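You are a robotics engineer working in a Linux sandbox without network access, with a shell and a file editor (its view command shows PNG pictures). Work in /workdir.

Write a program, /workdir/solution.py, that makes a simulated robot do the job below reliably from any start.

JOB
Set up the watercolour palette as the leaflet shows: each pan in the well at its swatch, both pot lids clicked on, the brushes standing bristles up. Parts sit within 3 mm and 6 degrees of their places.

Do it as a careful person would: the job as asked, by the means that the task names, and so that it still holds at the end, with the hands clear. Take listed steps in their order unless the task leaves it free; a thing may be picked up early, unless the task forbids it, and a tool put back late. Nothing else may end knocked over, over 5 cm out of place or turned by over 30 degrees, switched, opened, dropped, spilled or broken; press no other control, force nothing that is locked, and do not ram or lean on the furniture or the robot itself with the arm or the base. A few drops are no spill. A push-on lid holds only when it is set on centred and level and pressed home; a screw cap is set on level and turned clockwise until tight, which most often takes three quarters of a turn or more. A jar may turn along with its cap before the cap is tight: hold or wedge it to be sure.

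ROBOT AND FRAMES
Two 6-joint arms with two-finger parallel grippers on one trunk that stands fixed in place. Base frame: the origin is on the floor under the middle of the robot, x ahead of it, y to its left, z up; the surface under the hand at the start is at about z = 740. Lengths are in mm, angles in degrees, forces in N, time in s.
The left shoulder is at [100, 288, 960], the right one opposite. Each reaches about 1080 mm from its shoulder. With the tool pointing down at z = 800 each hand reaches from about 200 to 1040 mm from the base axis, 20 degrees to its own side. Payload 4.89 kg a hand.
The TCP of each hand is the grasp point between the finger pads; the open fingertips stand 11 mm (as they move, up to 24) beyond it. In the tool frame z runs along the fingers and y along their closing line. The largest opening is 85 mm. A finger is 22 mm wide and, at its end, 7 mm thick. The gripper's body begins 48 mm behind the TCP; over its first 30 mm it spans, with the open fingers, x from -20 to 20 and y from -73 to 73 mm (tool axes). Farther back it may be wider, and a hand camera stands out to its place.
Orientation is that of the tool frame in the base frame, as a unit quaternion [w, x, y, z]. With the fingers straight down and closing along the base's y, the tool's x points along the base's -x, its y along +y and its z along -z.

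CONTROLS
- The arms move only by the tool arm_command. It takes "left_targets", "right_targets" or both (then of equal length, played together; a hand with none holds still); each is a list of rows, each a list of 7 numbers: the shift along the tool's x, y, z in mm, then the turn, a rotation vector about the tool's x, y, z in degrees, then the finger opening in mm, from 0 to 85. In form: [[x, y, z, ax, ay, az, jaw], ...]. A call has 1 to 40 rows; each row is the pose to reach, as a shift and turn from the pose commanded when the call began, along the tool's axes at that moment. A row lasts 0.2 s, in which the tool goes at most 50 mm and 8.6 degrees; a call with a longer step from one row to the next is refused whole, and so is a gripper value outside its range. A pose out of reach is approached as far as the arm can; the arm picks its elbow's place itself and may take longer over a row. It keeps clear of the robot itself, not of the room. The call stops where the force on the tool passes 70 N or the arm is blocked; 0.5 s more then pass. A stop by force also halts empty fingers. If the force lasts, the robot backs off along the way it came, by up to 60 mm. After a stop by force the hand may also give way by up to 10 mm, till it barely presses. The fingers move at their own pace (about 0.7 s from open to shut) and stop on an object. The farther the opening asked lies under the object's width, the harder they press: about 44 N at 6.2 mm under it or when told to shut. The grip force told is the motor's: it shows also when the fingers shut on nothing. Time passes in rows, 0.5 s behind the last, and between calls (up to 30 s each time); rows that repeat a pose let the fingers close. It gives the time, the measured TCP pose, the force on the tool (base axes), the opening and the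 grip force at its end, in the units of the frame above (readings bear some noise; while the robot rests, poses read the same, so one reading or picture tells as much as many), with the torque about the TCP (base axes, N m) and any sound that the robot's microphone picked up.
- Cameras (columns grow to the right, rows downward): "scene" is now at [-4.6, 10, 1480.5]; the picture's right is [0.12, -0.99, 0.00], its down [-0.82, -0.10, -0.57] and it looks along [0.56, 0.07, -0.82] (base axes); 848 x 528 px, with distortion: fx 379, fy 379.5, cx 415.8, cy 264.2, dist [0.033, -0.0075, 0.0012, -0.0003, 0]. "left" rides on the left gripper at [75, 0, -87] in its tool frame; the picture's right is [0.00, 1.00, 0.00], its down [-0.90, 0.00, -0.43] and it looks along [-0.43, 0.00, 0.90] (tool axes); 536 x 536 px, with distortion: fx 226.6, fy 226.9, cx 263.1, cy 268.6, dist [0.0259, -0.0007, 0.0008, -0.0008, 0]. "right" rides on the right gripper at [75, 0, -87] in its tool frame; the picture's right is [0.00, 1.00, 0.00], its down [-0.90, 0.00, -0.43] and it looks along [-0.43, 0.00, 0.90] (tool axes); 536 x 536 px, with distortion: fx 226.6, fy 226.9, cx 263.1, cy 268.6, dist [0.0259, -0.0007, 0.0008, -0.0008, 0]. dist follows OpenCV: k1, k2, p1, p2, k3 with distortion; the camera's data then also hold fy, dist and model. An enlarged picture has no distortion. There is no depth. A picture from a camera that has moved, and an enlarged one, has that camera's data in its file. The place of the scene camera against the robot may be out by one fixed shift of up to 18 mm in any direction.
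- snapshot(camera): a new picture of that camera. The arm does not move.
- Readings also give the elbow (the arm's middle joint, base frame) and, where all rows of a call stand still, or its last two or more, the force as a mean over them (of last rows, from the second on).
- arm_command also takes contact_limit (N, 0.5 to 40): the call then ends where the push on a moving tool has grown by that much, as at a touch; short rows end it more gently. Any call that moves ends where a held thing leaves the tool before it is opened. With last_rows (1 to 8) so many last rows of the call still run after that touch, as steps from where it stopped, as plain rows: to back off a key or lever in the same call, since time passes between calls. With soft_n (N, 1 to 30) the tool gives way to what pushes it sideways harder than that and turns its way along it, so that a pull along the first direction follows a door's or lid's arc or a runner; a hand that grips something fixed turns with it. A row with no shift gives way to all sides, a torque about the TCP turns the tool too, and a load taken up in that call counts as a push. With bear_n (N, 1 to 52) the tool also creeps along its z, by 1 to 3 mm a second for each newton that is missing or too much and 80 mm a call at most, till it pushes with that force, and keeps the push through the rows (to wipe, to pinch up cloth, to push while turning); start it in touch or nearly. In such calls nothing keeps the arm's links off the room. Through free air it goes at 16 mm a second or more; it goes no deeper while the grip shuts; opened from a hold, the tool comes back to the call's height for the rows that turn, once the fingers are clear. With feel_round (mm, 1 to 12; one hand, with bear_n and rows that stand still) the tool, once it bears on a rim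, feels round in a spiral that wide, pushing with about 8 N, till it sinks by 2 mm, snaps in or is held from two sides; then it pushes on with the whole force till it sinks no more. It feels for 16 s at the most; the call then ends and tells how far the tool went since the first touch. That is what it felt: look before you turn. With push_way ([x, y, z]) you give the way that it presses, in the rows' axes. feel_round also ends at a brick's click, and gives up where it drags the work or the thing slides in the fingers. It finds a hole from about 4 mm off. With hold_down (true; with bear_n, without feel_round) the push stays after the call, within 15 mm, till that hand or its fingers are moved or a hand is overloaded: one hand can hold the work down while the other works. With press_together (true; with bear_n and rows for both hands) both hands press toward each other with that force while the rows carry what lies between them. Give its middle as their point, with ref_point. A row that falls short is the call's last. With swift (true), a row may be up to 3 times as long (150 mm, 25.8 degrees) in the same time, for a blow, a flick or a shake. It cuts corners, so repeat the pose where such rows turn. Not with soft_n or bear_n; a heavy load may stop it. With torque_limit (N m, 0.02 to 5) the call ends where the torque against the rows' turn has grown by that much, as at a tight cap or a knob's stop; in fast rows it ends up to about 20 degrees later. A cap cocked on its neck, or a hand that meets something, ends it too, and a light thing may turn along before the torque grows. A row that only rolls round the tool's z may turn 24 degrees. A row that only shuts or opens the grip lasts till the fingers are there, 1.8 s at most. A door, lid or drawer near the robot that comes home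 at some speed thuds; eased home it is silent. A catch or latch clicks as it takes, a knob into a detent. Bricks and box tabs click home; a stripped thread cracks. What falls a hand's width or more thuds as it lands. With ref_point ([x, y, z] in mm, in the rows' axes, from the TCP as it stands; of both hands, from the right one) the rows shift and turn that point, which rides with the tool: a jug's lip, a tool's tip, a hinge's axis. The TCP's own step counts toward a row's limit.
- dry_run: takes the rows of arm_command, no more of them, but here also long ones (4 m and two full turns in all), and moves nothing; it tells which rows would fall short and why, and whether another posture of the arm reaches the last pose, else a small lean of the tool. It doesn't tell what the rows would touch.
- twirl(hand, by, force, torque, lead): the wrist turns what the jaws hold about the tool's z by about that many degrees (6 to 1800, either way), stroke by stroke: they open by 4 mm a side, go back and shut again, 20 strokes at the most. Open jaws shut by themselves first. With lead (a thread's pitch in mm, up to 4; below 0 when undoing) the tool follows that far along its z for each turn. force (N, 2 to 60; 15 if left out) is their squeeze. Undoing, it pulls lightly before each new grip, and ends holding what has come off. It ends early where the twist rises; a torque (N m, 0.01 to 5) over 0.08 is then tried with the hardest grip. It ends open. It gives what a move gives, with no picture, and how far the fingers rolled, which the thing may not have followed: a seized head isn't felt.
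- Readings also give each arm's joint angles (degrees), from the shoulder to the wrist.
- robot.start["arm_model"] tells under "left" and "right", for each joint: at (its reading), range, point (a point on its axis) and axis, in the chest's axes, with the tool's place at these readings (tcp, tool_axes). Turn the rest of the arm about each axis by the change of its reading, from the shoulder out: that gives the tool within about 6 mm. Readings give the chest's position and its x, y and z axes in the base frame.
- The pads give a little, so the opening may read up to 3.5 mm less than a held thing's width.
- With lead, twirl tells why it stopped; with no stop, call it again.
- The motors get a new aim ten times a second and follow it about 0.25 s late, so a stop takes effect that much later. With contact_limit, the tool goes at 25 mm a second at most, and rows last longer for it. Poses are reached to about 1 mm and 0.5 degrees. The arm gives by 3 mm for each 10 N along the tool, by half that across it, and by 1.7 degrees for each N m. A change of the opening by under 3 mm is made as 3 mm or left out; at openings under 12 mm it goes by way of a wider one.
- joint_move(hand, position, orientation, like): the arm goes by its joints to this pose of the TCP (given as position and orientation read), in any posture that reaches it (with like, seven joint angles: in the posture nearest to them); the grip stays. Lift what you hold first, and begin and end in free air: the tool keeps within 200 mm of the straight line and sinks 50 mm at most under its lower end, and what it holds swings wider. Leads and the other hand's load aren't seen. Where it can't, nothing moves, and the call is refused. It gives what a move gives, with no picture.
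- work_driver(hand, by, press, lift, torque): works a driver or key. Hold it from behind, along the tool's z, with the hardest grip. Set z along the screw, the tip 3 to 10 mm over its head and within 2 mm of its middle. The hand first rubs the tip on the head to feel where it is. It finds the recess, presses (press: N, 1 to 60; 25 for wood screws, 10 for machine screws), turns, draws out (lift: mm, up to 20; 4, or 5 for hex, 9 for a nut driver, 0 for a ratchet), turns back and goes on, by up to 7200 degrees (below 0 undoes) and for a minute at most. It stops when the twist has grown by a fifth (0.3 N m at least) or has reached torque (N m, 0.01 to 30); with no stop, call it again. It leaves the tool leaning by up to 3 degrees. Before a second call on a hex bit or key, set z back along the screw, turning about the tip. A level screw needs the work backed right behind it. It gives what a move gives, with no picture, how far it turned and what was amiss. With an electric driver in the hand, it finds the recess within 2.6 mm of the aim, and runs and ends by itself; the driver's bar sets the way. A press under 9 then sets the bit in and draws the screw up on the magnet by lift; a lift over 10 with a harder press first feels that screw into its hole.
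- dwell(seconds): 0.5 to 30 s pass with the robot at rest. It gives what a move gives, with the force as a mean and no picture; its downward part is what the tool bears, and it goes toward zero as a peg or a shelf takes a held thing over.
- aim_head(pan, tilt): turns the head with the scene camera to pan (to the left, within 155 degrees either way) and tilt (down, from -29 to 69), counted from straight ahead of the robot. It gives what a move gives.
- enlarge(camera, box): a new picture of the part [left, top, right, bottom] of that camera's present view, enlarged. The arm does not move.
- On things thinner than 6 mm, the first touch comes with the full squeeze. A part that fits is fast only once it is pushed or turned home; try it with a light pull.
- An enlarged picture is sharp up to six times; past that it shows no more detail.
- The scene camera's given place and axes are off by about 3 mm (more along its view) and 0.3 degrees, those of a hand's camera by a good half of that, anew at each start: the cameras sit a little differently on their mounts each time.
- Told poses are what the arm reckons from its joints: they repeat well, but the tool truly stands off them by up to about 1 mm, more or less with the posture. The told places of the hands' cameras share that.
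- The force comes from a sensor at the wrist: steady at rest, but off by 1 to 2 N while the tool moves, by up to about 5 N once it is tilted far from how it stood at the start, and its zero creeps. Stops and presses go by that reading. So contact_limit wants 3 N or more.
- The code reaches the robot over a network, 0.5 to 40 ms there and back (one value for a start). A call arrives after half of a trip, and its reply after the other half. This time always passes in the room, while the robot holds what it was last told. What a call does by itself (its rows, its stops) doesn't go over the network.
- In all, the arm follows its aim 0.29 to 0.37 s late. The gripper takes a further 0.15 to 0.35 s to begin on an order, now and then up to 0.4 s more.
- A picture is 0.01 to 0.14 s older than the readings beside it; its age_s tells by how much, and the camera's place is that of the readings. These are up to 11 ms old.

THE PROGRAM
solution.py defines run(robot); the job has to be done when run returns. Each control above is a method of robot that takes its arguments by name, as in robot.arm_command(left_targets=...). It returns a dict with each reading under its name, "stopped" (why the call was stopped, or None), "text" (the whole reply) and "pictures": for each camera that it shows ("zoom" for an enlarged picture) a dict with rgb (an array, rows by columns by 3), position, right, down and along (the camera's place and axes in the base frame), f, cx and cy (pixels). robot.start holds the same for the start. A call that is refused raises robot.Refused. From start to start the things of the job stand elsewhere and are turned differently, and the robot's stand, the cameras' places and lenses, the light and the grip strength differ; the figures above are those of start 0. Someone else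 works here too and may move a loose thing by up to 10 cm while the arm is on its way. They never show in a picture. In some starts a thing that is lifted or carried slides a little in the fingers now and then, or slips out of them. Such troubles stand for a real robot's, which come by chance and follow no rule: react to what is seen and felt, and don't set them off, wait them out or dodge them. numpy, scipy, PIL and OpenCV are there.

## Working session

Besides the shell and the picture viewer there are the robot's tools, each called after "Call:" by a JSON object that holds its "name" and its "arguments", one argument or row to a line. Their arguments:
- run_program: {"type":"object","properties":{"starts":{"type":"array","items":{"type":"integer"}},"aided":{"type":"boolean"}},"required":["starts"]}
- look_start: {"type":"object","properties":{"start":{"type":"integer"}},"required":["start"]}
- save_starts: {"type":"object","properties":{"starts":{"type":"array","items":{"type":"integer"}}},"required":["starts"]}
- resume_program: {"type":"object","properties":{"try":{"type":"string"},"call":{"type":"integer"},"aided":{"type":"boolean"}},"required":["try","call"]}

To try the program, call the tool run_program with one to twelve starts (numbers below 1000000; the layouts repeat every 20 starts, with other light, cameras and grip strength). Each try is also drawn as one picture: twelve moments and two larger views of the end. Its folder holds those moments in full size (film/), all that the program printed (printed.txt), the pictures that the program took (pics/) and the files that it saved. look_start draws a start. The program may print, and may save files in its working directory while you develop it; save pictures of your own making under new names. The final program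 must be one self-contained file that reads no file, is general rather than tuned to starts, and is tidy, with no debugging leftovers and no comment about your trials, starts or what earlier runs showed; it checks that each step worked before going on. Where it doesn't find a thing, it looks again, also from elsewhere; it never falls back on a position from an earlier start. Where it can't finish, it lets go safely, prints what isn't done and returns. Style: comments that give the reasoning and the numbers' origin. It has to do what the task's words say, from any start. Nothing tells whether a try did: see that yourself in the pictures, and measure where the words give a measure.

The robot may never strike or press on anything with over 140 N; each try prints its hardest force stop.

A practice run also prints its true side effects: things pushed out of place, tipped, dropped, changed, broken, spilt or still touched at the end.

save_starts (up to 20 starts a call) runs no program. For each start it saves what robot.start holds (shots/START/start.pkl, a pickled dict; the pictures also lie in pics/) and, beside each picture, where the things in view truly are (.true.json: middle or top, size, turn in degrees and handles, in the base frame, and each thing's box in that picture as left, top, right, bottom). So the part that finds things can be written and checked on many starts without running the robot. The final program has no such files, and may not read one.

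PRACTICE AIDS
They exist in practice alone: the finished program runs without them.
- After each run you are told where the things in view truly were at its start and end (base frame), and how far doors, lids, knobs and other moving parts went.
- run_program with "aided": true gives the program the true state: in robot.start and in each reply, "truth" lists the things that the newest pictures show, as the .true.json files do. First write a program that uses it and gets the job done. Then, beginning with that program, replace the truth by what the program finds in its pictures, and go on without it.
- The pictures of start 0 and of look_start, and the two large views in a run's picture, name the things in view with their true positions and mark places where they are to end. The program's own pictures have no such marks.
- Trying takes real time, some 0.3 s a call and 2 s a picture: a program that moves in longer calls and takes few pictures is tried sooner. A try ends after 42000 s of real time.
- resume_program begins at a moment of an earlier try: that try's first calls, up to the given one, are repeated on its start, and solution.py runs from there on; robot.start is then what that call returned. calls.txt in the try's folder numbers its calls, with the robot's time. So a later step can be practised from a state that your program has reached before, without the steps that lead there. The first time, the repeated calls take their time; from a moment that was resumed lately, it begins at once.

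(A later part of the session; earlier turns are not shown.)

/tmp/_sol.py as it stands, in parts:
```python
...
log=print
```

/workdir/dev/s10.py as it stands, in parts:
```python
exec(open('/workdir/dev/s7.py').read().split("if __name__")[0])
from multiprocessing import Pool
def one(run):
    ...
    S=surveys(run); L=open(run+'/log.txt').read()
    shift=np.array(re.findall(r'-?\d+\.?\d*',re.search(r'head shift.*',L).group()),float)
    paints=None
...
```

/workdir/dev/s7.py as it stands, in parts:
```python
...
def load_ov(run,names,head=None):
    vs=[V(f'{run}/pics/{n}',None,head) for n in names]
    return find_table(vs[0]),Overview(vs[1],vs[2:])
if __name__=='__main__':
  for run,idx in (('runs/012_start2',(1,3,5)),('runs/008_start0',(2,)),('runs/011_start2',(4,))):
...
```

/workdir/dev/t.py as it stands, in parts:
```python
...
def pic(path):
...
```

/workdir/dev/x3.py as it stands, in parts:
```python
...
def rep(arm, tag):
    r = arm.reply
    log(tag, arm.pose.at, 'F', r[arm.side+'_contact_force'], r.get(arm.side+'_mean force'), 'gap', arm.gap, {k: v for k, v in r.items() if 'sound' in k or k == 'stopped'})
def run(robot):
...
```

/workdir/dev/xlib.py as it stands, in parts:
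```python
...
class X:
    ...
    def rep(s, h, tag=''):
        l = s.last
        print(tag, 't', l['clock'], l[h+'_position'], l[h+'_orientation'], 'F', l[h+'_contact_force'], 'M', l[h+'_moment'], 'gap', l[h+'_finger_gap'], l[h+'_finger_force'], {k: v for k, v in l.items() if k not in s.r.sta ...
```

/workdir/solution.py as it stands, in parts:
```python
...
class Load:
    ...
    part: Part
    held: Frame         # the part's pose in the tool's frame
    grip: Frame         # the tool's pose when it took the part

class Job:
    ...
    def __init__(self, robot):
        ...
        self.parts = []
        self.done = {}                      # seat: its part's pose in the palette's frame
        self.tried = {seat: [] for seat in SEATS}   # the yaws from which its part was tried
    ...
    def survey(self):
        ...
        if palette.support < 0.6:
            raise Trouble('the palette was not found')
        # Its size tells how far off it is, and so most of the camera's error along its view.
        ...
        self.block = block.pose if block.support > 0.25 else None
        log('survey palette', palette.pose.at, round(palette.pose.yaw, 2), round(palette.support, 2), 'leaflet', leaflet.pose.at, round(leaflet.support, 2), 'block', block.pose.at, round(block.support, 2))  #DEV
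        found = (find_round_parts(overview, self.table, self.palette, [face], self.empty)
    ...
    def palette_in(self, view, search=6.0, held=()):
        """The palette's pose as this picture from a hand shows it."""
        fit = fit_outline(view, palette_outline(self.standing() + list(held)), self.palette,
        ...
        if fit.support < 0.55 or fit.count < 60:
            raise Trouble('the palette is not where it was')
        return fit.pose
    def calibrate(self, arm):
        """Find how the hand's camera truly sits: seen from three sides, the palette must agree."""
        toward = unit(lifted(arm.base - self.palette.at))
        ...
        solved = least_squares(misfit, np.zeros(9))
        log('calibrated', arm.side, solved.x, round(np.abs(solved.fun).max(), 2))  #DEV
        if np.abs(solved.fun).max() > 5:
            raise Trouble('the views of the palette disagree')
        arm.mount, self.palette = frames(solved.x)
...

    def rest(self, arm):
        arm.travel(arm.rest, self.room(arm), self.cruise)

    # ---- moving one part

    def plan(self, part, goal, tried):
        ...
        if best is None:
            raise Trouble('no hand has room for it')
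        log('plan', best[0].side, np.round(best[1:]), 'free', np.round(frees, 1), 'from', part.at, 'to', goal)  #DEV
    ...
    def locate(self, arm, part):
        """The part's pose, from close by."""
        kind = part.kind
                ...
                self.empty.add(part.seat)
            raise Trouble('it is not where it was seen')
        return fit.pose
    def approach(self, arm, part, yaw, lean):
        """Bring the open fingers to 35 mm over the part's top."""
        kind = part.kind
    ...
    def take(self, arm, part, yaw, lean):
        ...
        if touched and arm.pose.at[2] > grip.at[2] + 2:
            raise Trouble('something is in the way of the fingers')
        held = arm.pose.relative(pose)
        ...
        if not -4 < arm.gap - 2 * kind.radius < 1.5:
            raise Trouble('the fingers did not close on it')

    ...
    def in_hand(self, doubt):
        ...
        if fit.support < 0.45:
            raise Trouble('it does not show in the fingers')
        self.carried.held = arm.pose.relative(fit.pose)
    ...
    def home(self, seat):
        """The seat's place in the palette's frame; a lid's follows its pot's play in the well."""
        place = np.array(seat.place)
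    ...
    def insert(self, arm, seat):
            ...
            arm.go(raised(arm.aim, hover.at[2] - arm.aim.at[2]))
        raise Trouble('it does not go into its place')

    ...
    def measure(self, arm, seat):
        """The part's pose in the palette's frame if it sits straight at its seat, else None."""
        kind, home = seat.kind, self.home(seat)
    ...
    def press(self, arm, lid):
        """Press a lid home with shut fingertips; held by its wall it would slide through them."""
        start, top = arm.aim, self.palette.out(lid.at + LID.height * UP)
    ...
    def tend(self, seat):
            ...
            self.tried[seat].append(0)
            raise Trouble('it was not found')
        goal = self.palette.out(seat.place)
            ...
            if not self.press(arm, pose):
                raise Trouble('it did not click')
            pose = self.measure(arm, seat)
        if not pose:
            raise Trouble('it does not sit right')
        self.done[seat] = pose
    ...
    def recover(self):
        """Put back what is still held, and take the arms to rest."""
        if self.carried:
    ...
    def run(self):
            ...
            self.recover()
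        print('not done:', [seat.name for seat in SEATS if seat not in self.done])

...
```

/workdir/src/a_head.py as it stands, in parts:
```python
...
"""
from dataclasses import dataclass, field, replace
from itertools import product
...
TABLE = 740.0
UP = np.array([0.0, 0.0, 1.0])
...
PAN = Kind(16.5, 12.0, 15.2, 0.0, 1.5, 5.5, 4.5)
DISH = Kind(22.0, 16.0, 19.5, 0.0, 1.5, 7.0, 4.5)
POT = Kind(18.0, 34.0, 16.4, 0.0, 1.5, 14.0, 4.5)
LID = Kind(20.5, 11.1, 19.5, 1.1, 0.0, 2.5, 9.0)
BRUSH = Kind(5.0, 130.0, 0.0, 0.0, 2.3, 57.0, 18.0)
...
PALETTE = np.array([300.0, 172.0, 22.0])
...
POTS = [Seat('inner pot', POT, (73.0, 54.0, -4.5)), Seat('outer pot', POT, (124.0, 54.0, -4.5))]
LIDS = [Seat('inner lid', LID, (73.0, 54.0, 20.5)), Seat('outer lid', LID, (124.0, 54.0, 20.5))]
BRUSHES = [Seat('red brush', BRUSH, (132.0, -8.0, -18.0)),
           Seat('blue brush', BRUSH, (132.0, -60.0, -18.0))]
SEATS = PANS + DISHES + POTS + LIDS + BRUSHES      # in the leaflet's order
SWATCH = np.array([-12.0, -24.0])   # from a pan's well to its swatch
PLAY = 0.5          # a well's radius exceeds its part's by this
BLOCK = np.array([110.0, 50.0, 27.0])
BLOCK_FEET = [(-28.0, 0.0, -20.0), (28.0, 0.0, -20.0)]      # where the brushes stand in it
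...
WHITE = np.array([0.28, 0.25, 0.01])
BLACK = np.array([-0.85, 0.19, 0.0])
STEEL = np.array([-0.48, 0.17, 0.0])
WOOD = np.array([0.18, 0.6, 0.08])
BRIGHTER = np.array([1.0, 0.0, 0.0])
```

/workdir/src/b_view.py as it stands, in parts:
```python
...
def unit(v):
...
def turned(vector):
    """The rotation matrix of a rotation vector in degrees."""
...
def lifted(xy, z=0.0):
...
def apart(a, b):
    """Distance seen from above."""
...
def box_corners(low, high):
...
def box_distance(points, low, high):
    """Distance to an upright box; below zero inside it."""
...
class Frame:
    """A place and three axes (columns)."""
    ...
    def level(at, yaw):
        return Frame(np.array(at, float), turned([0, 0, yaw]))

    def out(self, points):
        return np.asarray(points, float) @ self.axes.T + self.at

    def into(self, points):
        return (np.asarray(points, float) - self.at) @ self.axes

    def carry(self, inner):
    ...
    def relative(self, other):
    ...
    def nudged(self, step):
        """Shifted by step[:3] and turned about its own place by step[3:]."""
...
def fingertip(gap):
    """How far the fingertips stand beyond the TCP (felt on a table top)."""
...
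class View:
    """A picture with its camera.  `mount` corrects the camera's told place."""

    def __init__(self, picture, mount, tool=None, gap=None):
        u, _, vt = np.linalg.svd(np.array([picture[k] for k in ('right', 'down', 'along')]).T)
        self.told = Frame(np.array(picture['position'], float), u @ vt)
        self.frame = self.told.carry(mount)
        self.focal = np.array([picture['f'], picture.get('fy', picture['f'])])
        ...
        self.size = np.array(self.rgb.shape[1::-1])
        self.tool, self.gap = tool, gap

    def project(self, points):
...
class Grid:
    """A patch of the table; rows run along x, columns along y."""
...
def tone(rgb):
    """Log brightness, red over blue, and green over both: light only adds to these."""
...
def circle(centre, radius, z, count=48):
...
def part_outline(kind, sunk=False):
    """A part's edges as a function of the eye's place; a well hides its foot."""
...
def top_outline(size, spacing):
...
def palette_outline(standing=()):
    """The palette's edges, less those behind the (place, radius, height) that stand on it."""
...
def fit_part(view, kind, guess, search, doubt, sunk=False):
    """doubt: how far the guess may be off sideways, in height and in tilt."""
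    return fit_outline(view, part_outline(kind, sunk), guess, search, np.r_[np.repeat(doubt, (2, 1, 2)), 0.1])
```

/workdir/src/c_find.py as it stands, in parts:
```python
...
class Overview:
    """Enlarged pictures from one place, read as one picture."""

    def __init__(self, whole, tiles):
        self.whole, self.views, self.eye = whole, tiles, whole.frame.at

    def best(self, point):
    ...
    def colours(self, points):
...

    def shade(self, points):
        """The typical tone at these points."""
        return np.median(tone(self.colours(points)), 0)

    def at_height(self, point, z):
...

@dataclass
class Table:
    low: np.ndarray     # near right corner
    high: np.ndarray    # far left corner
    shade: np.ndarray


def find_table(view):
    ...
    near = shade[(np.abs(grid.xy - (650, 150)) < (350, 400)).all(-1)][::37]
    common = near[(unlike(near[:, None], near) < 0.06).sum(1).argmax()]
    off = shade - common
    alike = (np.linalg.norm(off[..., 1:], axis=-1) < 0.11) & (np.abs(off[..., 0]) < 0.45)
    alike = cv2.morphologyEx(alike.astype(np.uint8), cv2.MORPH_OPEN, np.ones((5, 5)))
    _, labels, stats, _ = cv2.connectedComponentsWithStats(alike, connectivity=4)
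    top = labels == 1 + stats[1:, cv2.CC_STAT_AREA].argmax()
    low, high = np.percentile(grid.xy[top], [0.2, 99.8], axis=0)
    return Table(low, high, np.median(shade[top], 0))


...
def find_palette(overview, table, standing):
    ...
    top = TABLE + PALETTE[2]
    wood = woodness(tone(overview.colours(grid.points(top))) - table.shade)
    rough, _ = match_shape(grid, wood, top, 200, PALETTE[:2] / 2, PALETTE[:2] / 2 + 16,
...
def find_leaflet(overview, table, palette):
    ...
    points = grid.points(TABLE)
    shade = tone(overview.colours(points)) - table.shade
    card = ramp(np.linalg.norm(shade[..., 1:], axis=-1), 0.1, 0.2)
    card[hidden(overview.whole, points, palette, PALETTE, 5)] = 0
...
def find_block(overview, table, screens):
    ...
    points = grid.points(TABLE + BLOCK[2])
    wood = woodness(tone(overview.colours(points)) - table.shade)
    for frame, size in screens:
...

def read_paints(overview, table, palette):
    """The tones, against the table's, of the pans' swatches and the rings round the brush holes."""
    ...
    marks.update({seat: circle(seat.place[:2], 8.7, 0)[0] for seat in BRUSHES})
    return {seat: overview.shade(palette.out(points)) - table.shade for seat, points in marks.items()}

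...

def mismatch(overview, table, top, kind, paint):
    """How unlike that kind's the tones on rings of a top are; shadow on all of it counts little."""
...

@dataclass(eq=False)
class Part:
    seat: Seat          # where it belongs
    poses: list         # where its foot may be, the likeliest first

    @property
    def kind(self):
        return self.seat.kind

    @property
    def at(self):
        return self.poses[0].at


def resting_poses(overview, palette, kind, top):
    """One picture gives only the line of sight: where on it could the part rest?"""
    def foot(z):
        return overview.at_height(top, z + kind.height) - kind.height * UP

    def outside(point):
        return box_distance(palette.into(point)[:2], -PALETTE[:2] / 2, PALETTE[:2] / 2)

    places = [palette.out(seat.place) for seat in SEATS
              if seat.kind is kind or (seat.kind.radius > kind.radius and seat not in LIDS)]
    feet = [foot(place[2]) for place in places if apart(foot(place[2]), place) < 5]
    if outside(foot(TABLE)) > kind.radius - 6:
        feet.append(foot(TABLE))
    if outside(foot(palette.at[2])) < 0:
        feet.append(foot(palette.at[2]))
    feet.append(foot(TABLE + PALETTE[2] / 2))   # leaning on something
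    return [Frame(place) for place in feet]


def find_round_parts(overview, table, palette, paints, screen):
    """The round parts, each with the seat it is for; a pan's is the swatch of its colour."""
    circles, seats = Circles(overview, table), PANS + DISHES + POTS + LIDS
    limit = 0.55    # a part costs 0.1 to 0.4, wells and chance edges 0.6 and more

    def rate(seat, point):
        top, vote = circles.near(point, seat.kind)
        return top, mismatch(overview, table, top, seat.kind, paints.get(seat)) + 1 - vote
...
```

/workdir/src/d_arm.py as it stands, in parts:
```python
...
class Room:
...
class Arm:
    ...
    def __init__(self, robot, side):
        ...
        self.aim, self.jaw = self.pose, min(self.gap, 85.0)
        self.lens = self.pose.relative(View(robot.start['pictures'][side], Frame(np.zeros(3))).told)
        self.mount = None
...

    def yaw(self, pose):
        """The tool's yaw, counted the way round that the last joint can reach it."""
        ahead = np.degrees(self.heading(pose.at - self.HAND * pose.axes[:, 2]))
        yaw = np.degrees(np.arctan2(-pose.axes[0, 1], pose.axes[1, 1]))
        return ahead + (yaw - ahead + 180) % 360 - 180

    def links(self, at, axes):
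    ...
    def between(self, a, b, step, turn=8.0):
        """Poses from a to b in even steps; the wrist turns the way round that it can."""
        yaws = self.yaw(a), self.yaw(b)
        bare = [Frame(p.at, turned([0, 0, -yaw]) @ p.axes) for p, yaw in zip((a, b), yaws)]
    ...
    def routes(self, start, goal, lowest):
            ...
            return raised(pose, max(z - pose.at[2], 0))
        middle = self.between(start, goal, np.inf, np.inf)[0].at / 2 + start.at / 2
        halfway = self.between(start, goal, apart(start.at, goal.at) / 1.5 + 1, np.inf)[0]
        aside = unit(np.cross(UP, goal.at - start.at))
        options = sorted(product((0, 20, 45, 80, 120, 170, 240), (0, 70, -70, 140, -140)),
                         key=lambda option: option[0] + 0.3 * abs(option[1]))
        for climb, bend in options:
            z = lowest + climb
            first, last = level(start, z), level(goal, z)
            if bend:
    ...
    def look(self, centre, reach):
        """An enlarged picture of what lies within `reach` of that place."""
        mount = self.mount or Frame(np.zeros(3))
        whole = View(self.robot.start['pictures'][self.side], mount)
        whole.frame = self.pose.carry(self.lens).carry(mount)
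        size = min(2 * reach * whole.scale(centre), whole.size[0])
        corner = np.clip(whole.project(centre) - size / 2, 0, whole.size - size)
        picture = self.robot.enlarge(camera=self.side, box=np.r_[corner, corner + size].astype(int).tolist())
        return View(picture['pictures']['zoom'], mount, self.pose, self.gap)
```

```bash
cd /workdir && python -c "
import pickle
s=pickle.load(open('shots/0/start.pkl','rb'))
for k in ('left','right'): print(s['arm_model'][k]['range'], s['arm_model'][k]['at'], s['arm_model'][k]['point'][0])
print(s.keys())
import glob
print([pickle.load(open(f'shots/{i}/start.pkl','rb'))['head pan, tilt'] for i in range(20)])
"
cp -r src dev/src_v1
python - <<'EOF'
p='src/c_find.py'; s=open(p).read()
# ---- drop the old free functions
i=s.index('def mismatch('); 
s=s[:i]+'''@dataclass(eq=False)
class Part:
    seat: Seat          # where it belongs
    poses: list         # where its foot may be, the likeliest first

    @property
    def kind(self):
        return self.seat.kind

    @property
    def pose(self):
        return self.poses[0]


class Scene:
    """The parts as one overview shows them.  `known` holds those that are found already."""
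    # A part costs 0.1 to 0.4 (see `rate`), wells and chance edges 0.6 and more.
    LIMIT = 0.55

    def __init__(self, overview, table, palette, paints, screen):
        self.overview, self.table, self.palette = overview, table, palette
        self.paints, self.screen = paints, screen
        self.circles = Circles(overview, table)

    def shade(self, points):
        return tone(self.overview.colours(points)) - self.overview.ground

    def looks(self, seat):
        """The tones on rings of that part's top, by their radius."""
        if seat.kind is PAN:    # its thin white rim takes on some of the paint's tone
            paint = self.paints[seat]
            return {4: paint, 8: paint, 12: paint, 15.9: 0.75 * WHITE + 0.25 * paint}
        return {DISH: {6: WHITE - 0.15 * BRIGHTER, 12: WHITE - 0.15 * BRIGHTER, 20.7: WHITE},
                POT: {6: STEEL, 12: STEEL, 17.2: STEEL + 0.3 * BRIGHTER},
                LID: {6: BLACK, 12: BLACK, 17.5: BLACK}}[seat.kind]

    def rate(self, seat, point):
        """The place near that point that is most like the part's top, and how unlike it that is."""
        top, vote = self.circles.near(point, seat.kind)
        looks = self.looks(seat)
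        rings = np.array([circle(top[:2], radius, top[2], 24)[0] for radius in looks])
        off = self.shade(rings) - np.array(list(looks.values()))[:, None]
        off[..., 0] -= 0.6 * np.median(off[..., 0])     # shadow on all of it counts little
        return top, np.median(unlike(off, 0), 1).mean() + 1 - vote

    def stands(self, seat, foot):
        """Whether that brush stands there; it has the colour of the ring round its seat."""
        # The handle's foot may be hidden behind the other brush, and it may lean a little.
        across = unit(np.cross(UP, foot - self.overview.eye))
        handle = foot + np.arange(36, 84, 2)[:, None, None] * UP + np.arange(-3, 4)[:, None] * across
        log('brush cost', seat.name, foot, np.minimum(unlike_handle(self.shade(handle), self.paints[seat]).min(1), 0.6).mean())  #DEV
        return np.minimum(unlike_handle(self.shade(handle), self.paints[seat]).min(1), 0.6).mean() < 0.3

    def shows(self, seat):
        """Whether the seat holds its part."""
        def cost(other):
            return self.rate(other, self.palette.out(other.place) + other.kind.height * UP)[1]

        if seat.kind is BRUSH:
            return self.stands(seat, self.palette.out(seat.place))
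        # A lid and its pot show at nearly the same place, and the lid hides the pot.
        rivals = [cost(POT_OF[seat])] if seat in LIDS else []
        return cost(seat) < min([self.LIMIT] + rivals) or (seat in POTS and self.shows(LID_OF[seat]))

    def taken(self, points, known):
        """Whether these points lie in line with the leaflet or with the top of a known part."""
        taken = hidden(self.overview.whole, self.overview.at_height(points, TABLE + 6), *self.screen)
        for part in known:
            top = part.pose.out(part.kind.height * UP)
            taken |= apart(self.overview.at_height(points, top[2]), top) < part.kind.radius - 3
        return taken

    def resting_poses(self, kind, top):
        """One picture gives only the line of sight: where on it could the part rest?"""
        def foot(z):
            return self.overview.at_height(top, z + kind.height) - kind.height * UP

        def outside(point):
            return box_distance(self.palette.into(point)[:2], -PALETTE[:2] / 2, PALETTE[:2] / 2)

        places = [self.palette.out(seat.place) for seat in SEATS
                  if seat.kind is kind or (seat.kind.radius > kind.radius and seat not in LIDS)]
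        feet = [foot(place[2]) for place in places if apart(foot(place[2]), place) < 4]
        if outside(foot(TABLE)) > kind.radius - 6:
            feet.append(foot(TABLE))
        if outside(foot(self.palette.at[2])) < 0:   # on the wood, or on seated pans
            feet += [foot(self.palette.at[2]), foot(self.palette.at[2] + PAN.height - PAN.depth)]
        feet.append(foot(TABLE + PALETTE[2] / 2))   # leaning on something
        return [Frame(place) for place in feet]

    def round_parts(self, seats, known):
        """The parts for these seats that show a circle; a pan's seat is the swatch of its colour."""
        spots = self.circles.peaks()
        spots = spots[~self.taken(spots, known)]
        cost, tops = np.full((len(seats), len(spots) + len(seats)), self.LIMIT), {}
        for (i, seat), (j, spot) in product(enumerate(seats), enumerate(spots)):
            tops[i, j], cost[i, j] = self.rate(seat, self.overview.at_height(spot, TABLE + seat.kind.height))
        log('cost', cost[linear_sum_assignment(cost)])  #DEV
        return [Part(seats[i], self.resting_poses(seats[i].kind, tops[i, j]))
                for i, j in zip(*linear_sum_assignment(cost)) if j < len(spots)]

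    def upright_parts(self, seats, known, holes):
        """The parts for these seats that stand straight, brushes in one of those holes."""
        found = [Part(seat, [self.palette.carry(Frame(np.array(seat.place)))])
                 for seat in seats if self.shows(seat)]
        seats = [seat for seat in seats if all(part.seat is not seat for part in found)]
        found += self.round_parts([seat for seat in seats if seat.kind is not BRUSH], known + found)
        for seat in seats:
            if seat.kind is BRUSH:
                found += [Part(seat, [Frame(foot)]) for foot in holes if self.stands(seat, foot)][:1]
        return found

    def stray_part(self, seat, known):
        """A part that has fallen over or leans shows no circle, but still its colour."""
        return None
'''
s=s.replace('''    def __init__(self, whole, tiles):
        self.whole, self.views, self.eye = whole, tiles, whole.frame.at
''','''    def __init__(self, whole, tiles, table):
        self.whole, self.views, self.eye = whole, tiles, whole.frame.at
        points = Grid(table.low, table.high, 20.0).points(TABLE)
        self.ground = commonest(tone(whole.colours(points[whole.shows(points)])))   # the table's tone
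''')
s=s.replace('''    def shade(self, points):
        """The typical tone at these points."""
        return np.median(tone(self.colours(points)), 0)
''','''    def shade(self, points):
        """The tones at these points, less the table's."""
        return tone(self.colours(points)) - self.ground
''')
s=s.replace('''    def shade(self, points):
        return tone(self.overview.colours(points)) - self.overview.ground

''','').replace('self.shade(','self.overview.shade(')
s=s.replace('''@dataclass
class Table:
    low: np.ndarray     # near right corner
    high: np.ndarray    # far left corner
    shade: np.ndarray
''','''def unlike_handle(shade, paint):
    """The same for a glossy handle; red differs from wood mostly in its lack of green."""
    return np.linalg.norm((shade - paint) * (0, 0.6, 1.6), axis=-1)


def same_hue(shade, other):
    off = shade - other
    return (np.linalg.norm(off[..., 1:], axis=-1) < 0.11) & (np.abs(off[..., 0]) < 0.45)


def commonest(shades):
    """The middle tone of the commonest colour."""
    common = shades[(unlike(shades[:, None], shades) < 0.06).sum(1).argmax()]
    return np.median(shades[same_hue(shades, common)], 0)


@dataclass
class Table:
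    low: np.ndarray     # near right corner
    high: np.ndarray    # far left corner
''')
s=s.replace('''    common = near[(unlike(near[:, None], near) < 0.06).sum(1).argmax()]
    off = shade - common
    alike = (np.linalg.norm(off[..., 1:], axis=-1) < 0.11) & (np.abs(off[..., 0]) < 0.45)
    alike = cv2.morphologyEx(alike.astype(np.uint8), cv2.MORPH_OPEN, np.ones((5, 5)))
''','''    alike = same_hue(shade, commonest(near)).astype(np.uint8)
    alike = cv2.morphologyEx(alike, cv2.MORPH_OPEN, np.ones((5, 5)))
''')
s=s.replace('''    low, high = np.percentile(grid.xy[top], [0.2, 99.8], axis=0)
    return Table(low, high, np.median(shade[top], 0))
''','''    return Table(*np.percentile(grid.xy[top], [0.2, 99.8], axis=0))
''')
s=s.replace("woodness(tone(overview.colours(grid.points(top))) - table.shade)","woodness(overview.shade(grid.points(top)))")
s=s.replace("shade = tone(overview.colours(points)) - table.shade\n    card = ramp(np.linalg.norm(shade[..., 1:], axis=-1), 0.1, 0.2)","card = ramp(np.linalg.norm(overview.shade(points)[..., 1:], axis=-1), 0.1, 0.2)")
s=s.replace("woodness(tone(overview.colours(points)) - table.shade)","woodness(overview.shade(points))")
s=s.replace("def read_paints(overview, table, palette):","def read_paints(overview, palette):")
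s=s.replace("{seat: overview.shade(palette.out(points)) - table.shade for seat, points in marks.items()}","{seat: np.median(overview.shade(palette.out(points)), 0) for seat, points in marks.items()}")
open(p,'w').write(s)

p='src/a_head.py'; s=open(p).read()
s=s.replace("SWATCH = ","POT_OF, LID_OF = dict(zip(LIDS, POTS)), dict(zip(POTS, LIDS))\nSWATCH = ")
s=s.replace("WOOD = np.array([0.18, 0.6, 0.08])\n","")
s=s.replace("from dataclasses import dataclass, field, replace","from dataclasses import dataclass, field")
open(p,'w').write(s)

p='src/b_view.py'; s=open(p).read()
s=s.replace('''        return Frame(np.array(at, float), turned([0, 0, yaw]))

''','''        return Frame(np.array(at, float), turned([0, 0, yaw]))

    @staticmethod
    def tipped(at, toward, tilt):
        """With its z axis tipped toward that direction, so that its y axis stays level."""
        return Frame(np.array(at, float), turned([0, 0, toward]) @ turned([0, tilt, 0]))

''')
s=s.replace('''    @property
    def tilt(self):
''','''    @property
    def toward(self):
        return np.degrees(np.arctan2(self.axes[1, 2], self.axes[0, 2]))

    @property
    def tilt(self):
''')
s=s.replace('''    return fit_outline(view, part_outline(kind, sunk), guess, search, np.r_[np.repeat(doubt, (2, 1, 2)), 0.1])
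''','''    sigma = np.r_[np.repeat(doubt, (2, 1, 2)), 5]
    return fit_outline(view, part_outline(kind, sunk), guess, search, sigma, 4.0 * (guess.tilt > 60))
''')
open(p,'w').write(s)

p='src/d_arm.py'; s=open(p).read()
s=s.replace('''    def yaw(self, pose):
        """The tool's yaw, counted the way round that the last joint can reach it."""
        ahead = np.degrees(self.heading(pose.at - self.HAND * pose.axes[:, 2]))
        yaw = np.degrees(np.arctan2(-pose.axes[0, 1], pose.axes[1, 1]))
        return ahead + (yaw - ahead + 180) % 360 - 180
''','''    def yaw(self, pose):
        """The tool's yaw, counted the way round that the last joint can reach it, and its twist."""
        ahead = np.degrees(self.heading(pose.at - self.HAND * pose.axes[:, 2]))
        twist = (np.degrees(np.arctan2(-pose.axes[0, 1], pose.axes[1, 1])) - ahead + 180) % 360 - 180
        return ahead + twist, twist
''')
s=s.replace("yaws = self.yaw(a), self.yaw(b)","yaws = self.yaw(a)[0], self.yaw(b)[0]")
s=s.replace("        middle = self.between(start, goal, np.inf, np.inf)[0].at / 2 + start.at / 2\n","        middle = (start.at + goal.at) / 2\n")
s=s.replace('''                         key=lambda option: option[0] + 0.3 * abs(option[1]))
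        for climb, bend in options:
''','''                         key=lambda option: option[0] + 0.3 * abs(option[1]))
        # At the end of its reach the arm can't rise as high as is wanted.
        for climb, bend in options + [(-30, 0), (-60, 0)]:
''')
open(p,'w').write(s)
EOF
cat > src/e_job.py <<'EOF'


# ------------------------------------------------------------------ the job

def balls(points, radius):
    points = np.reshape(points, (-1, 3))
    return np.c_[points, np.full(len(points), radius)]


def part_balls(part):
    kind = part.kind
    if kind is BRUSH:   # standing, it gets a margin, as it may lean in its hole
        axis = np.arange(4, kind.height, 6)[:, None] * UP
        return balls(part.pose.out(axis), kind.radius + 4 * (part.pose.tilt < 60))
    return balls(part.pose.out([circle((0, 0), kind.radius - 3, z, 20)[0]
                                for z in np.arange(kind.height - 3, 2, -9)]), 3)


def edge_balls(frame, size):
    return balls(frame.out(top_outline(size - 8, 6.0)[0]) - 4 * UP, 4)


def gripping(kind, pose, axes):
    """The tool's pose, with these axes, for holding a part that has that pose."""
    # A leaning pad (22 mm wide) reaches lowest with one corner, so take the part near that.
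    aside = -6 * np.clip(axes[2, 0] / 0.26, -1, 1)
    slant = axes[:, 0] @ pose.axes[:, 2]
    point = pose.out((kind.grip + 11 * abs(slant) + aside * slant) * UP)
    if pose.tilt > 60:  # round a lying part that corner has to reach well past the middle
        point -= (min(kind.radius - 1.2, 9) - (11 - abs(aside)) * abs(axes[2, 0])) * UP
    return Frame(point - axes @ (aside, 0, fingertip(2 * kind.radius)), axes)


def headroom(kind, pose):
    """How far the part stands above the fingertips that hold it."""
    tilt = np.radians(pose.tilt)
    return (kind.height - kind.grip) * max(np.cos(tilt), 0) + kind.radius * np.sin(tilt)


def bringing(tool, held, goal):
    """The tool's pose, turned as little as can be, that gives the held part the goal's foot and axis."""
    turn = Rotation.align_vectors(goal.axes[:, 2], tool.axes @ held.axes[:, 2])[0].as_matrix()
    axes = turn @ tool.axes
    return Frame(goal.at - axes @ held.at, axes)


def load_of(kind, held):
    """Boxes in the tool's frame round the held part."""
    heights = np.linspace(0, kind.height, int(kind.height / 20) + 2)
    rings = held.out([circle((0, 0), kind.radius, z)[0] for z in heights])
    return [(np.minimum(a.min(0), b.min(0)), np.maximum(a.max(0), b.max(0))) for a, b in zip(rings, rings[1:])]


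@dataclass
class Move:
    """How an arm is to move a part; with no goal it only looks at it."""
    arm: Arm
    part: Part
    take: Frame             # the tool's pose when it grips
    leave: Frame = None     # and when it lets go
    goal: Frame = None      # the part's pose then
    held: Frame = None      # the part's pose in the tool's frame


class Job:
    # The open fingers stand this far off each side of a part when taking it, and when letting go.
    TAKE, LEAVE = 5.0, 3.0
    # At this height the empty fingers pass over the brushes, wherever those stand.
    CRUISE = TABLE + BRUSH.height + 55
    TRIES = 6

    def __init__(self, robot):
        self.robot = robot
        self.arms = [Arm(robot, side) for side in ('left', 'right')]
        self.head = None                    # corrects the scene camera's told place
        self.table = self.palette = self.leaflet = self.block = self.paints = None
        self.parts = []                     # those not yet in place, as last seen
        self.done = {}                      # seat: its part's pose in the palette's frame
        self.shown = set()                  # done seats at which the last survey saw the part
        self.checked = set()                # and those that a hand has seen since the last pick
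        self.tried = {seat: [] for seat in SEATS}   # the tool's axes in each try
        self.carried = None

    # ---- looking over the table

    def overview(self, camera, mount, arm=None):
        """Pictures of the table: one of all of it, and four enlarged ones that overlap."""
        def picture(box):
            zoom = self.robot.enlarge(camera=camera, box=np.array(box, int).tolist())
            return View(zoom['pictures']['zoom'], mount, arm)

        whole = View(self.robot.snapshot(camera=camera)['pictures'][camera], mount)
        self.table = self.table or find_table(whole)
        uv = whole.project(box_corners(lifted(self.table.low - 20, TABLE), lifted(self.table.high + 20, TABLE + 40)))
        first, last = np.clip([uv.min(0), uv.max(0)], 0, whole.size)
        size = 0.55 * (last - first)
        corners = product(*zip(first, last - size))
        return Overview(picture(np.r_[first, last]), [picture(np.r_[c, c + size]) for c in corners], self.table)

    def viewpoints(self):
        """Overviews from the head and, for as long as more are asked for, from high over the table."""
        yield self.overview('scene', self.head)
        middle = (self.table.low + self.table.high) / 2
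        for arm, yaw in product(self.arms, (80, -80)):
            place = arm.base + unit(lifted(middle - arm.base[:2])) * min(apart(middle, arm.base), 520)
            arm.go(stance(lifted(place, arm.rest.at[2] - 50), yaw, 15), 45)
            overview = self.overview(arm.side, arm.mount, arm)
            arm.go(arm.rest, 45)
            yield overview

    def placed(self):
        return [Part(seat, [self.palette.carry(pose)]) for seat, pose in self.done.items()]

    def standing(self):
        return [(pose.at, seat.kind.radius, pose.at[2] + seat.kind.height) for seat, pose in self.done.items()]

    def find_furniture(self, overview):
        """Find the palette, the leaflet and the brushes' block; gives whether that worked."""
        palette = find_palette(overview, self.table, self.standing())
        if palette.support < 0.6:
            return False
        self.palette = Frame.level(lifted(palette.pose.at, TABLE + PALETTE[2]), palette.pose.yaw)
        # The swatches are read while nothing hides them, by the camera that is to find the pans.
        self.paints = self.paints or read_paints(overview, self.palette)
        leaflet = find_leaflet(overview, self.table, self.palette)
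        self.leaflet = leaflet_face(leaflet.pose)
        block = find_block(overview, self.table, [(self.palette, PALETTE), self.leaflet])
        self.block = block.pose if block.support > 0.25 else None
        log('survey palette', palette.pose.at, round(palette.pose.yaw, 2), round(palette.support, 2), 'leaflet', leaflet.pose.at, round(leaflet.support, 2), 'block', block.pose.at, round(block.support, 2))  #DEV
        return True

    def survey(self):
        """With the arms at rest, find the things on the table; gives the seat to see to next."""
        seat, scene = None, None
        for overview in self.viewpoints():
            first = scene is None
            if first and not self.find_furniture(overview):
                continue
            scene = Scene(overview, self.table, self.palette, self.paints, self.leaflet)
            if first:
                self.parts, self.shown = [], set(filter(scene.shows, self.done))
                seat = self.next_seat()
            missing = [other for other in SEATS if other not in self.done and not self.part_for(other)]
            holes = list(self.block.out(BLOCK_FEET)) if self.block else []
            holes += [self.palette.out(other.place) for other in BRUSHES]
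            self.parts += scene.upright_parts(missing, self.placed() + self.parts, holes)
            if seat in missing and not self.part_for(seat):
                self.parts += filter(None, [scene.stray_part(seat, self.placed() + self.parts)])
            if seat not in missing or self.part_for(seat):
                break
        if scene is None:
            raise Trouble('the palette was not found')
        return seat

    def part_for(self, seat):
        return next((part for part in self.parts if part.seat is seat), None)

    def room(self, arm, without=None, palette=True):
        """All that this arm has to miss, but for one seat's part."""
        found = [part_balls(part) for part in self.parts + self.placed() if part.seat is not without]
        found += [edge_balls(self.palette, PALETTE)] if palette else []
        found += [edge_balls(self.block, BLOCK)] if self.block else []
        face, size = self.leaflet
        found.append(balls(face.out(Grid(-size / 2, size / 2 + 1, 20).points(0)), 18))
        # The next desk isn't looked at, so it counts as full, up to 200 mm high.
        fence = Grid((self.table.low[0], TABLE), (self.table.high[0], TABLE + 200), 40).xy
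        found.append(balls(np.insert(fence, 1, self.table.low[1] - 70, axis=-1), 35))
        for other in self.arms:
            if other is not arm:
                found.append(other.links(other.pose.at[None], other.pose.axes[None])[0][0])
                found.append(balls(other.pose.out([(0, -40, -20), (0, 40, -20), (60, 0, -100)]), 55))
        return Room(np.concatenate(found), self.table)

    def palette_in(self, view, search=6.0, held=()):
        """The palette's pose as this picture from a hand shows it."""
        fit = fit_outline(view, palette_outline(self.standing() + list(held)), self.palette,
                          search, (9, 9, 3, 0.5, 0.5, 2), search / 10)
        log('  palette', fit.pose.at, np.round([fit.pose.yaw, fit.pose.tilt, fit.support, fit.count], 2))  #DEV
        if fit.support < 0.55 or fit.count < 60:
            raise Trouble('the palette is not where it was')
        return fit.pose

    def calibrate(self, arm):
        """Find how the hand's camera truly sits: seen from three sides, the palette must agree."""
        toward = unit(lifted(arm.base - self.palette.at))
        place = self.palette.at + toward * max(40, apart(arm.base, self.palette.at) - 720)
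        sightings = []
        for yaw in (-60, 0, 60):
            arm.travel(stance(lifted(place, self.CRUISE), yaw), self.room(arm), self.CRUISE)
            view = arm.look(self.palette.at, 200)
            sightings.append((view.told, view.frame.relative(self.palette_in(view, 25))))

        def frames(x):
            return Frame(np.zeros(3)).nudged(x[:6]), self.palette.nudged(np.r_[x[6:8], 0, 0, 0, x[8]])

        def misfit(x):
            # Each is scaled by what may be expected: of a fit, and of the camera's told place.
            mount, palette = frames(x)
            seen = [told.carry(mount).carry(pose) for told, pose in sightings]
            return np.r_[np.ravel([np.r_[(pose.at - palette.at) / 0.3, turn_between(pose, palette) / 0.08]
                                   for pose in seen]), x[:3] / 2, x[3:6] / 0.3]

        solved = least_squares(misfit, np.zeros(9))
        log('calibrated', arm.side, solved.x, round(np.abs(solved.fun).max(), 2))  #DEV
        if np.abs(solved.fun).max() > 5:
            raise Trouble('the views of the palette disagree')
        arm.mount, self.palette = frames(solved.x)

    def align_head(self):
        """Shift the scene camera so that it sees the palette where a hand measures it."""
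        if not any(map(self.find_furniture, self.viewpoints())):
            raise Trouble('the palette was not found')
        self.calibrate(self.arms[0])
        self.rest(self.arms[0])
        # The palette's size tells how far off it is, and so most of the error along the view.
        overview = self.overview('scene', None)
        seen = find_palette(overview, self.table, [])
        shift = self.palette.at - seen.pose.at
        log('head shift', shift)  #DEV
        if seen.support < 0.6 or np.linalg.norm(shift) > 30:    # told: 18 mm, and some more on its mount
            raise Trouble('the head and the hand disagree about the palette')
        self.head, self.table, self.paints = Frame(shift @ overview.whole.told.axes), None, None

    def rest(self, arm):
        arm.travel(arm.rest, self.room(arm), self.CRUISE)

    # ---- choosing how to move a part

    def prices(self, arm, poses, gap, room):
        """What each of these poses of the tool costs: the less room it leaves, the more."""
        free = np.minimum(arm.clearance(poses, gap, room),
                          arm.spare([raised(pose, self.CRUISE - pose.at[2]) for pose in poses]))
        twist = np.abs([arm.yaw(pose)[1] for pose in poses])
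        tips = np.array([pose.out(box_corners((-11, -gap / 2 - 7, 0), (11, gap / 2 + 7, fingertip(gap))))
                         for pose in poses])
        wood = box_distance(self.palette.into(tips), -PALETTE * (0.5, 0.5, 1), PALETTE * (0.5, 0.5, 0))
        above = np.minimum(wood, tips[..., 2] - TABLE).min(1) > -1
        # The last joint turns by 180 degrees either way; some of that is kept in hand.
        return np.where((free > 0) & above & (twist < 155), 4 * np.exp(-free.clip(0) / 4) + 0.002 * twist, np.inf)

    def plan(self, part, leans, goals=()):
        """The move to one of the goals that leaves most room; the first leans are the best."""
        kind, pose, best, cheapest = part.kind, part.pose, None, np.inf
        rise = 0 if goals else headroom(kind, pose)
        for arm in self.arms:
            rooms = self.room(arm, part.seat, pose.at[2] < TABLE + 15), self.room(arm, part.seat, False)
            for rank, lean in enumerate(leans):
                cost = 0.2 * rank + 0.001 * apart(arm.base, np.mean([p.at for p in [pose, *goals[:1]]], 0))
                takes = [raised(gripping(kind, pose, pose.axes @ stance(UP, yaw, lean).axes), rise)
                         for yaw in range(0, 360, 12)]
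                # The fingers come straight down, so they have to close nearly level.
                takes = [take for take in takes if abs(take.axes[2, 1]) < 0.18 and take.axes[2, 2] < -0.5]
                if cost > cheapest or not takes:
                    continue
                price = self.prices(arm, takes, 2 * (kind.radius + self.TAKE), rooms[0])
                # After a failure, another side may go better.
                price += [sum(take.axes[:, 1] @ axes[:, 1] > 0.87 for axes in self.tried[part.seat])
                          for take in takes]
                move, cost = Move(arm, part, takes[price.argmin()]), cost + price.min()
                if goals and cost < cheapest:
                    leaves = [goal.carry(pose.relative(move.take)) for goal in goals]
                    price = self.prices(arm, leaves, 2 * (kind.radius + self.LEAVE), rooms[1])
                    price += [0.002 * abs(arm.yaw(leave)[0] - arm.yaw(move.take)[0]) for leave in leaves]
                    move.leave, move.goal, cost = leaves[price.argmin()], goals[price.argmin()], cost + price.min()
                if cost < cheapest:
                    best, cheapest = move, cost
                    info = lean  #DEV
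        if best: log('plan', best.arm.side, 'lean', info, 'yaw', np.round([best.arm.yaw(p)[0] for p in (best.take, best.leave) if p]), 'cost', round(cheapest, 2), 'from', pose.at, round(pose.tilt), 'to', best.goal and best.goal.at)  #DEV
        return best

    def clear_spot(self, part):
        """The place on the table with most room round it."""
        grid = Grid(self.table.low, self.table.high, 20.0).points(TABLE).reshape(-1, 3)
        things = self.room(self.arms[0], part.seat).balls
        room = np.min([apart(grid[:, None], things[things[:, 2] < self.CRUISE]).min(1),
                       box_distance(self.palette.into(grid)[:, :2], -PALETTE[:2] / 2, PALETTE[:2] / 2),
                       -box_distance(grid[:, :2], self.table.low, self.table.high)], 0)
        return grid[(np.minimum(room, 110) - 0.05 * apart(grid, self.palette.at)).argmax()]

    def choose(self, part):
        """Straight to its seat if that can be done, or else first to a clear spot."""
        kind, pose = part.kind, part.pose
        seated = [Frame.level(self.palette.out(part.seat.place), yaw) for yaw in range(0, 360, 12)]
        if pose.tilt < 60:
            return self.plan(part, leans_for(kind), seated)
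        # Standing a part up takes a quarter turn, shared between the leans at both ends.
        flat = abs(pose.at[2] - TABLE - kind.radius) < 3 and abs(pose.tilt - 90) < 4
        spot = self.clear_spot(part) + kind.radius * UP
        lying = [Frame.tipped(spot, toward, 90) for toward in (-110, -90, -70, 70, 90, 110)]
        lying = [Frame(goal.out(-kind.height / 2 * UP), goal.axes) for goal in lying]
        return (flat and self.plan(part, (-45, -38, -52), seated)) or self.plan(part, (-90, 90, -70, 70), lying)

    # ---- moving a part

    def approach(self, move):
        """Bring the open fingers to 35 mm over the part's top."""
        arm, part = move.arm, move.part
        if arm.mount is None:
            self.calibrate(arm)
        for other in self.arms:
            if other is not arm:
                self.rest(other)
        arm.jaw = 2 * (part.kind.radius + self.TAKE)
        grip = gripping(part.kind, part.pose, move.take.axes)
        arm.travel(raised(grip, headroom(part.kind, part.pose) + 35), self.room(arm, part.seat), self.CRUISE)

    def locate(self, arm, part):
        """The part's pose, from close by."""
        kind = part.kind
        view = arm.look(part.pose.out(kind.height / 2 * UP), max(kind.radius, kind.height / 2) + 32)
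        others = [other.pose.at for other in self.parts + self.placed() if other.seat is not part.seat]

        def best(guesses, doubt):
            fits = [fit_part(view, kind, guess, 12, doubt, self.sunk(kind, guess)) for guess in guesses]
            return max(fits, key=lambda fit: fit.support
                       * all(np.linalg.norm(fit.pose.at - place) > 6 for place in others))

        # The thin brush tells little about its distance, so what it rests on is trusted for that.
        fit = best(part.poses, (9, 0.1, 0.3) if kind is BRUSH else (9, 2, 2))
        if fit.support < 0.8 and kind is not BRUSH:
            tops = [pose.out(kind.height * UP) for pose in part.poses]
            tipped = [Frame.tipped(top, toward, tilt)
                      for top, toward, tilt in product(tops, range(0, 360, 45), (14, 28, 44))]
            fit = best([fit.pose] + [Frame(pose.out(-kind.height * UP), pose.axes) for pose in tipped], (9, 9, 9))
        log('  located', fit.pose.at, 'off', fit.pose.at - part.pose.at, np.round([fit.pose.tilt, fit.support, fit.count], 2))  #DEV
        if fit.support < 0.45:
            raise Trouble('it is not where it was seen')
        return Frame.tipped(fit.pose.at, fit.pose.toward, fit.pose.tilt * (fit.pose.tilt > 2))

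    def sunk(self, kind, pose):
        """Whether a part with that pose stands in a well or hole."""
        in_palette = (np.abs(self.palette.into(pose.at) + 3 * UP) < PALETTE * (0.5, 0.5, 0.1)).all()
        return pose.tilt < 10 and (kind is BRUSH or in_palette)

    def reach(self, part):
        """Come over the part with a plan that fits its pose as the hand sees it."""
        for _ in range(3):
            move = self.choose(part) or self.plan(part, leans_for(part.kind))
            if move is None:
                break
            self.approach(move)
            before, part.poses = part.pose, [self.locate(move.arm, part)]
            if (move.goal and np.linalg.norm(part.pose.at - before.at) < 6
                    and before.relative(part.pose).tilt < 5):
                return move
        raise Trouble('no hand has room for it')

    def take(self, move):
        arm, kind, pose = move.arm, move.part.kind, move.part.pose
        grip, rise = gripping(kind, pose, move.take.axes), headroom(kind, pose) + 10
        self.checked.clear()
        arm.go(raised(grip, rise))
        touched = arm.lower(rise)
        log('  down', arm.pose.at - grip.at, touched)  #DEV
        if touched and arm.pose.at[2] > grip.at[2] + 2:
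            raise Trouble('something is in the way of the fingers')
        move.take, move.held = arm.aim, arm.pose.relative(pose)
        self.carried = move
        arm.set_jaw(2 * kind.radius - 7)
        log('  gripped', arm.gap, arm.reply[arm.side + '_finger_force'], arm.reply[arm.side + '_contact_force'])  #DEV
        if not -4 < arm.gap - 2 * kind.radius < 1.5:
            raise Trouble('the fingers did not close on it')
        # The pads have squared it, and brought it into their middle.
        axis = unit(move.held.axes[:, 2] * (1, 0, 1))
        move.held = Frame(move.held.at * (1, 0, 1), np.array([np.cross((0, 1, 0), axis), (0, 1, 0), axis]).T)

    def carry(self, move, tool, goal):
        """Carry the part low, so that it can't fall far, to over that goal."""
        arm, kind = move.arm, move.part.kind
        there = bringing(tool, move.held, goal)
        clear = self.palette.at[2] + 20 - goal.at[2]
        load = load_of(kind, move.held)
        arm.travel(raised(there, max(clear, kind.depth + 13)), self.room(arm, move.part.seat),
                   there.at[2] + clear, load, step=30.0)

    def in_hand(self, move, doubt):
        """Measure the part in the fingers, and the palette, in one picture."""
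        arm, kind = move.arm, move.part.kind
        guess = arm.pose.carry(move.held)
        view = arm.look(guess.at + kind.height / 4 * UP, 85)
        fit = fit_part(view, kind, guess, 7, doubt)
        log('  held', arm.pose.relative(fit.pose).at, 'moved', fit.pose.at - guess.at, np.round([fit.pose.tilt, fit.support, fit.count], 2))  #DEV
        if fit.support < 0.45:
            raise Trouble('it does not show in the fingers')
        move.held = arm.pose.relative(fit.pose)
        foot = self.palette.into(fit.pose.at)
        self.palette = self.palette_in(view, held=[(foot, kind.radius, foot[2] + kind.height)])

    def home(self, seat):
        """The seat's place in the palette's frame; a lid's follows its pot's play in the well."""
        place = np.array(seat.place)
        if POT_OF.get(seat) in self.done:
            place[:2] = self.done[POT_OF[seat]].at[:2]
        return place

    def insert(self, move):
        """Lower the part into its well, or over its pot, till it is felt to stand."""
        arm, seat = move.arm, move.part.seat
        depth, home = seat.kind.depth, self.home(seat)
        # The thin brush tells little about its distance, so at first the pick is trusted for that.
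        doubt = (0.4, 4, 0.4) if seat.kind is BRUSH else (5, 4, 5)
        for _ in range(4):
            hover = arm.aim
            self.in_hand(move, doubt)
            arm.go(bringing(arm.aim, move.held, Frame(self.palette.out(home + (depth + 4) * UP))))
            touched = arm.lower(depth + 8, 5)
            foot = self.palette.into(arm.pose.out(move.held.at))
            log('  lowered', foot - home, touched, arm.reply[arm.side + '_contact_force'])  #DEV
            if foot[2] - home[2] < 0.45 * depth:
                return
            if seat.kind is BRUSH:      # its foot has met the rim, which tells how far down it hangs
                move.held = arm.pose.relative(raised(arm.pose.carry(move.held), -foot[2]))
                doubt = (5, 0.3, 1)
            arm.go(raised(arm.aim, hover.at[2] - arm.aim.at[2]))
        raise Trouble('it does not go into its place')

    def set_down(self, move, tool, goal):
        """Carry the part to that goal, and lower it till it is felt to rest."""
        self.carry(move, tool, goal)
        move.arm.lower(move.arm.pose.out(move.held.at)[2] - goal.at[2] + 3)

    def let_go(self):
        arm, part, held = self.carried.arm, self.carried.part, self.carried.held
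        if arm.gap > arm.jaw + 2.5:
            part.poses = [arm.pose.carry(held)]
        arm.set_jaw(max(arm.gap, 2 * part.kind.radius) + 2 * self.LEAVE + 1)
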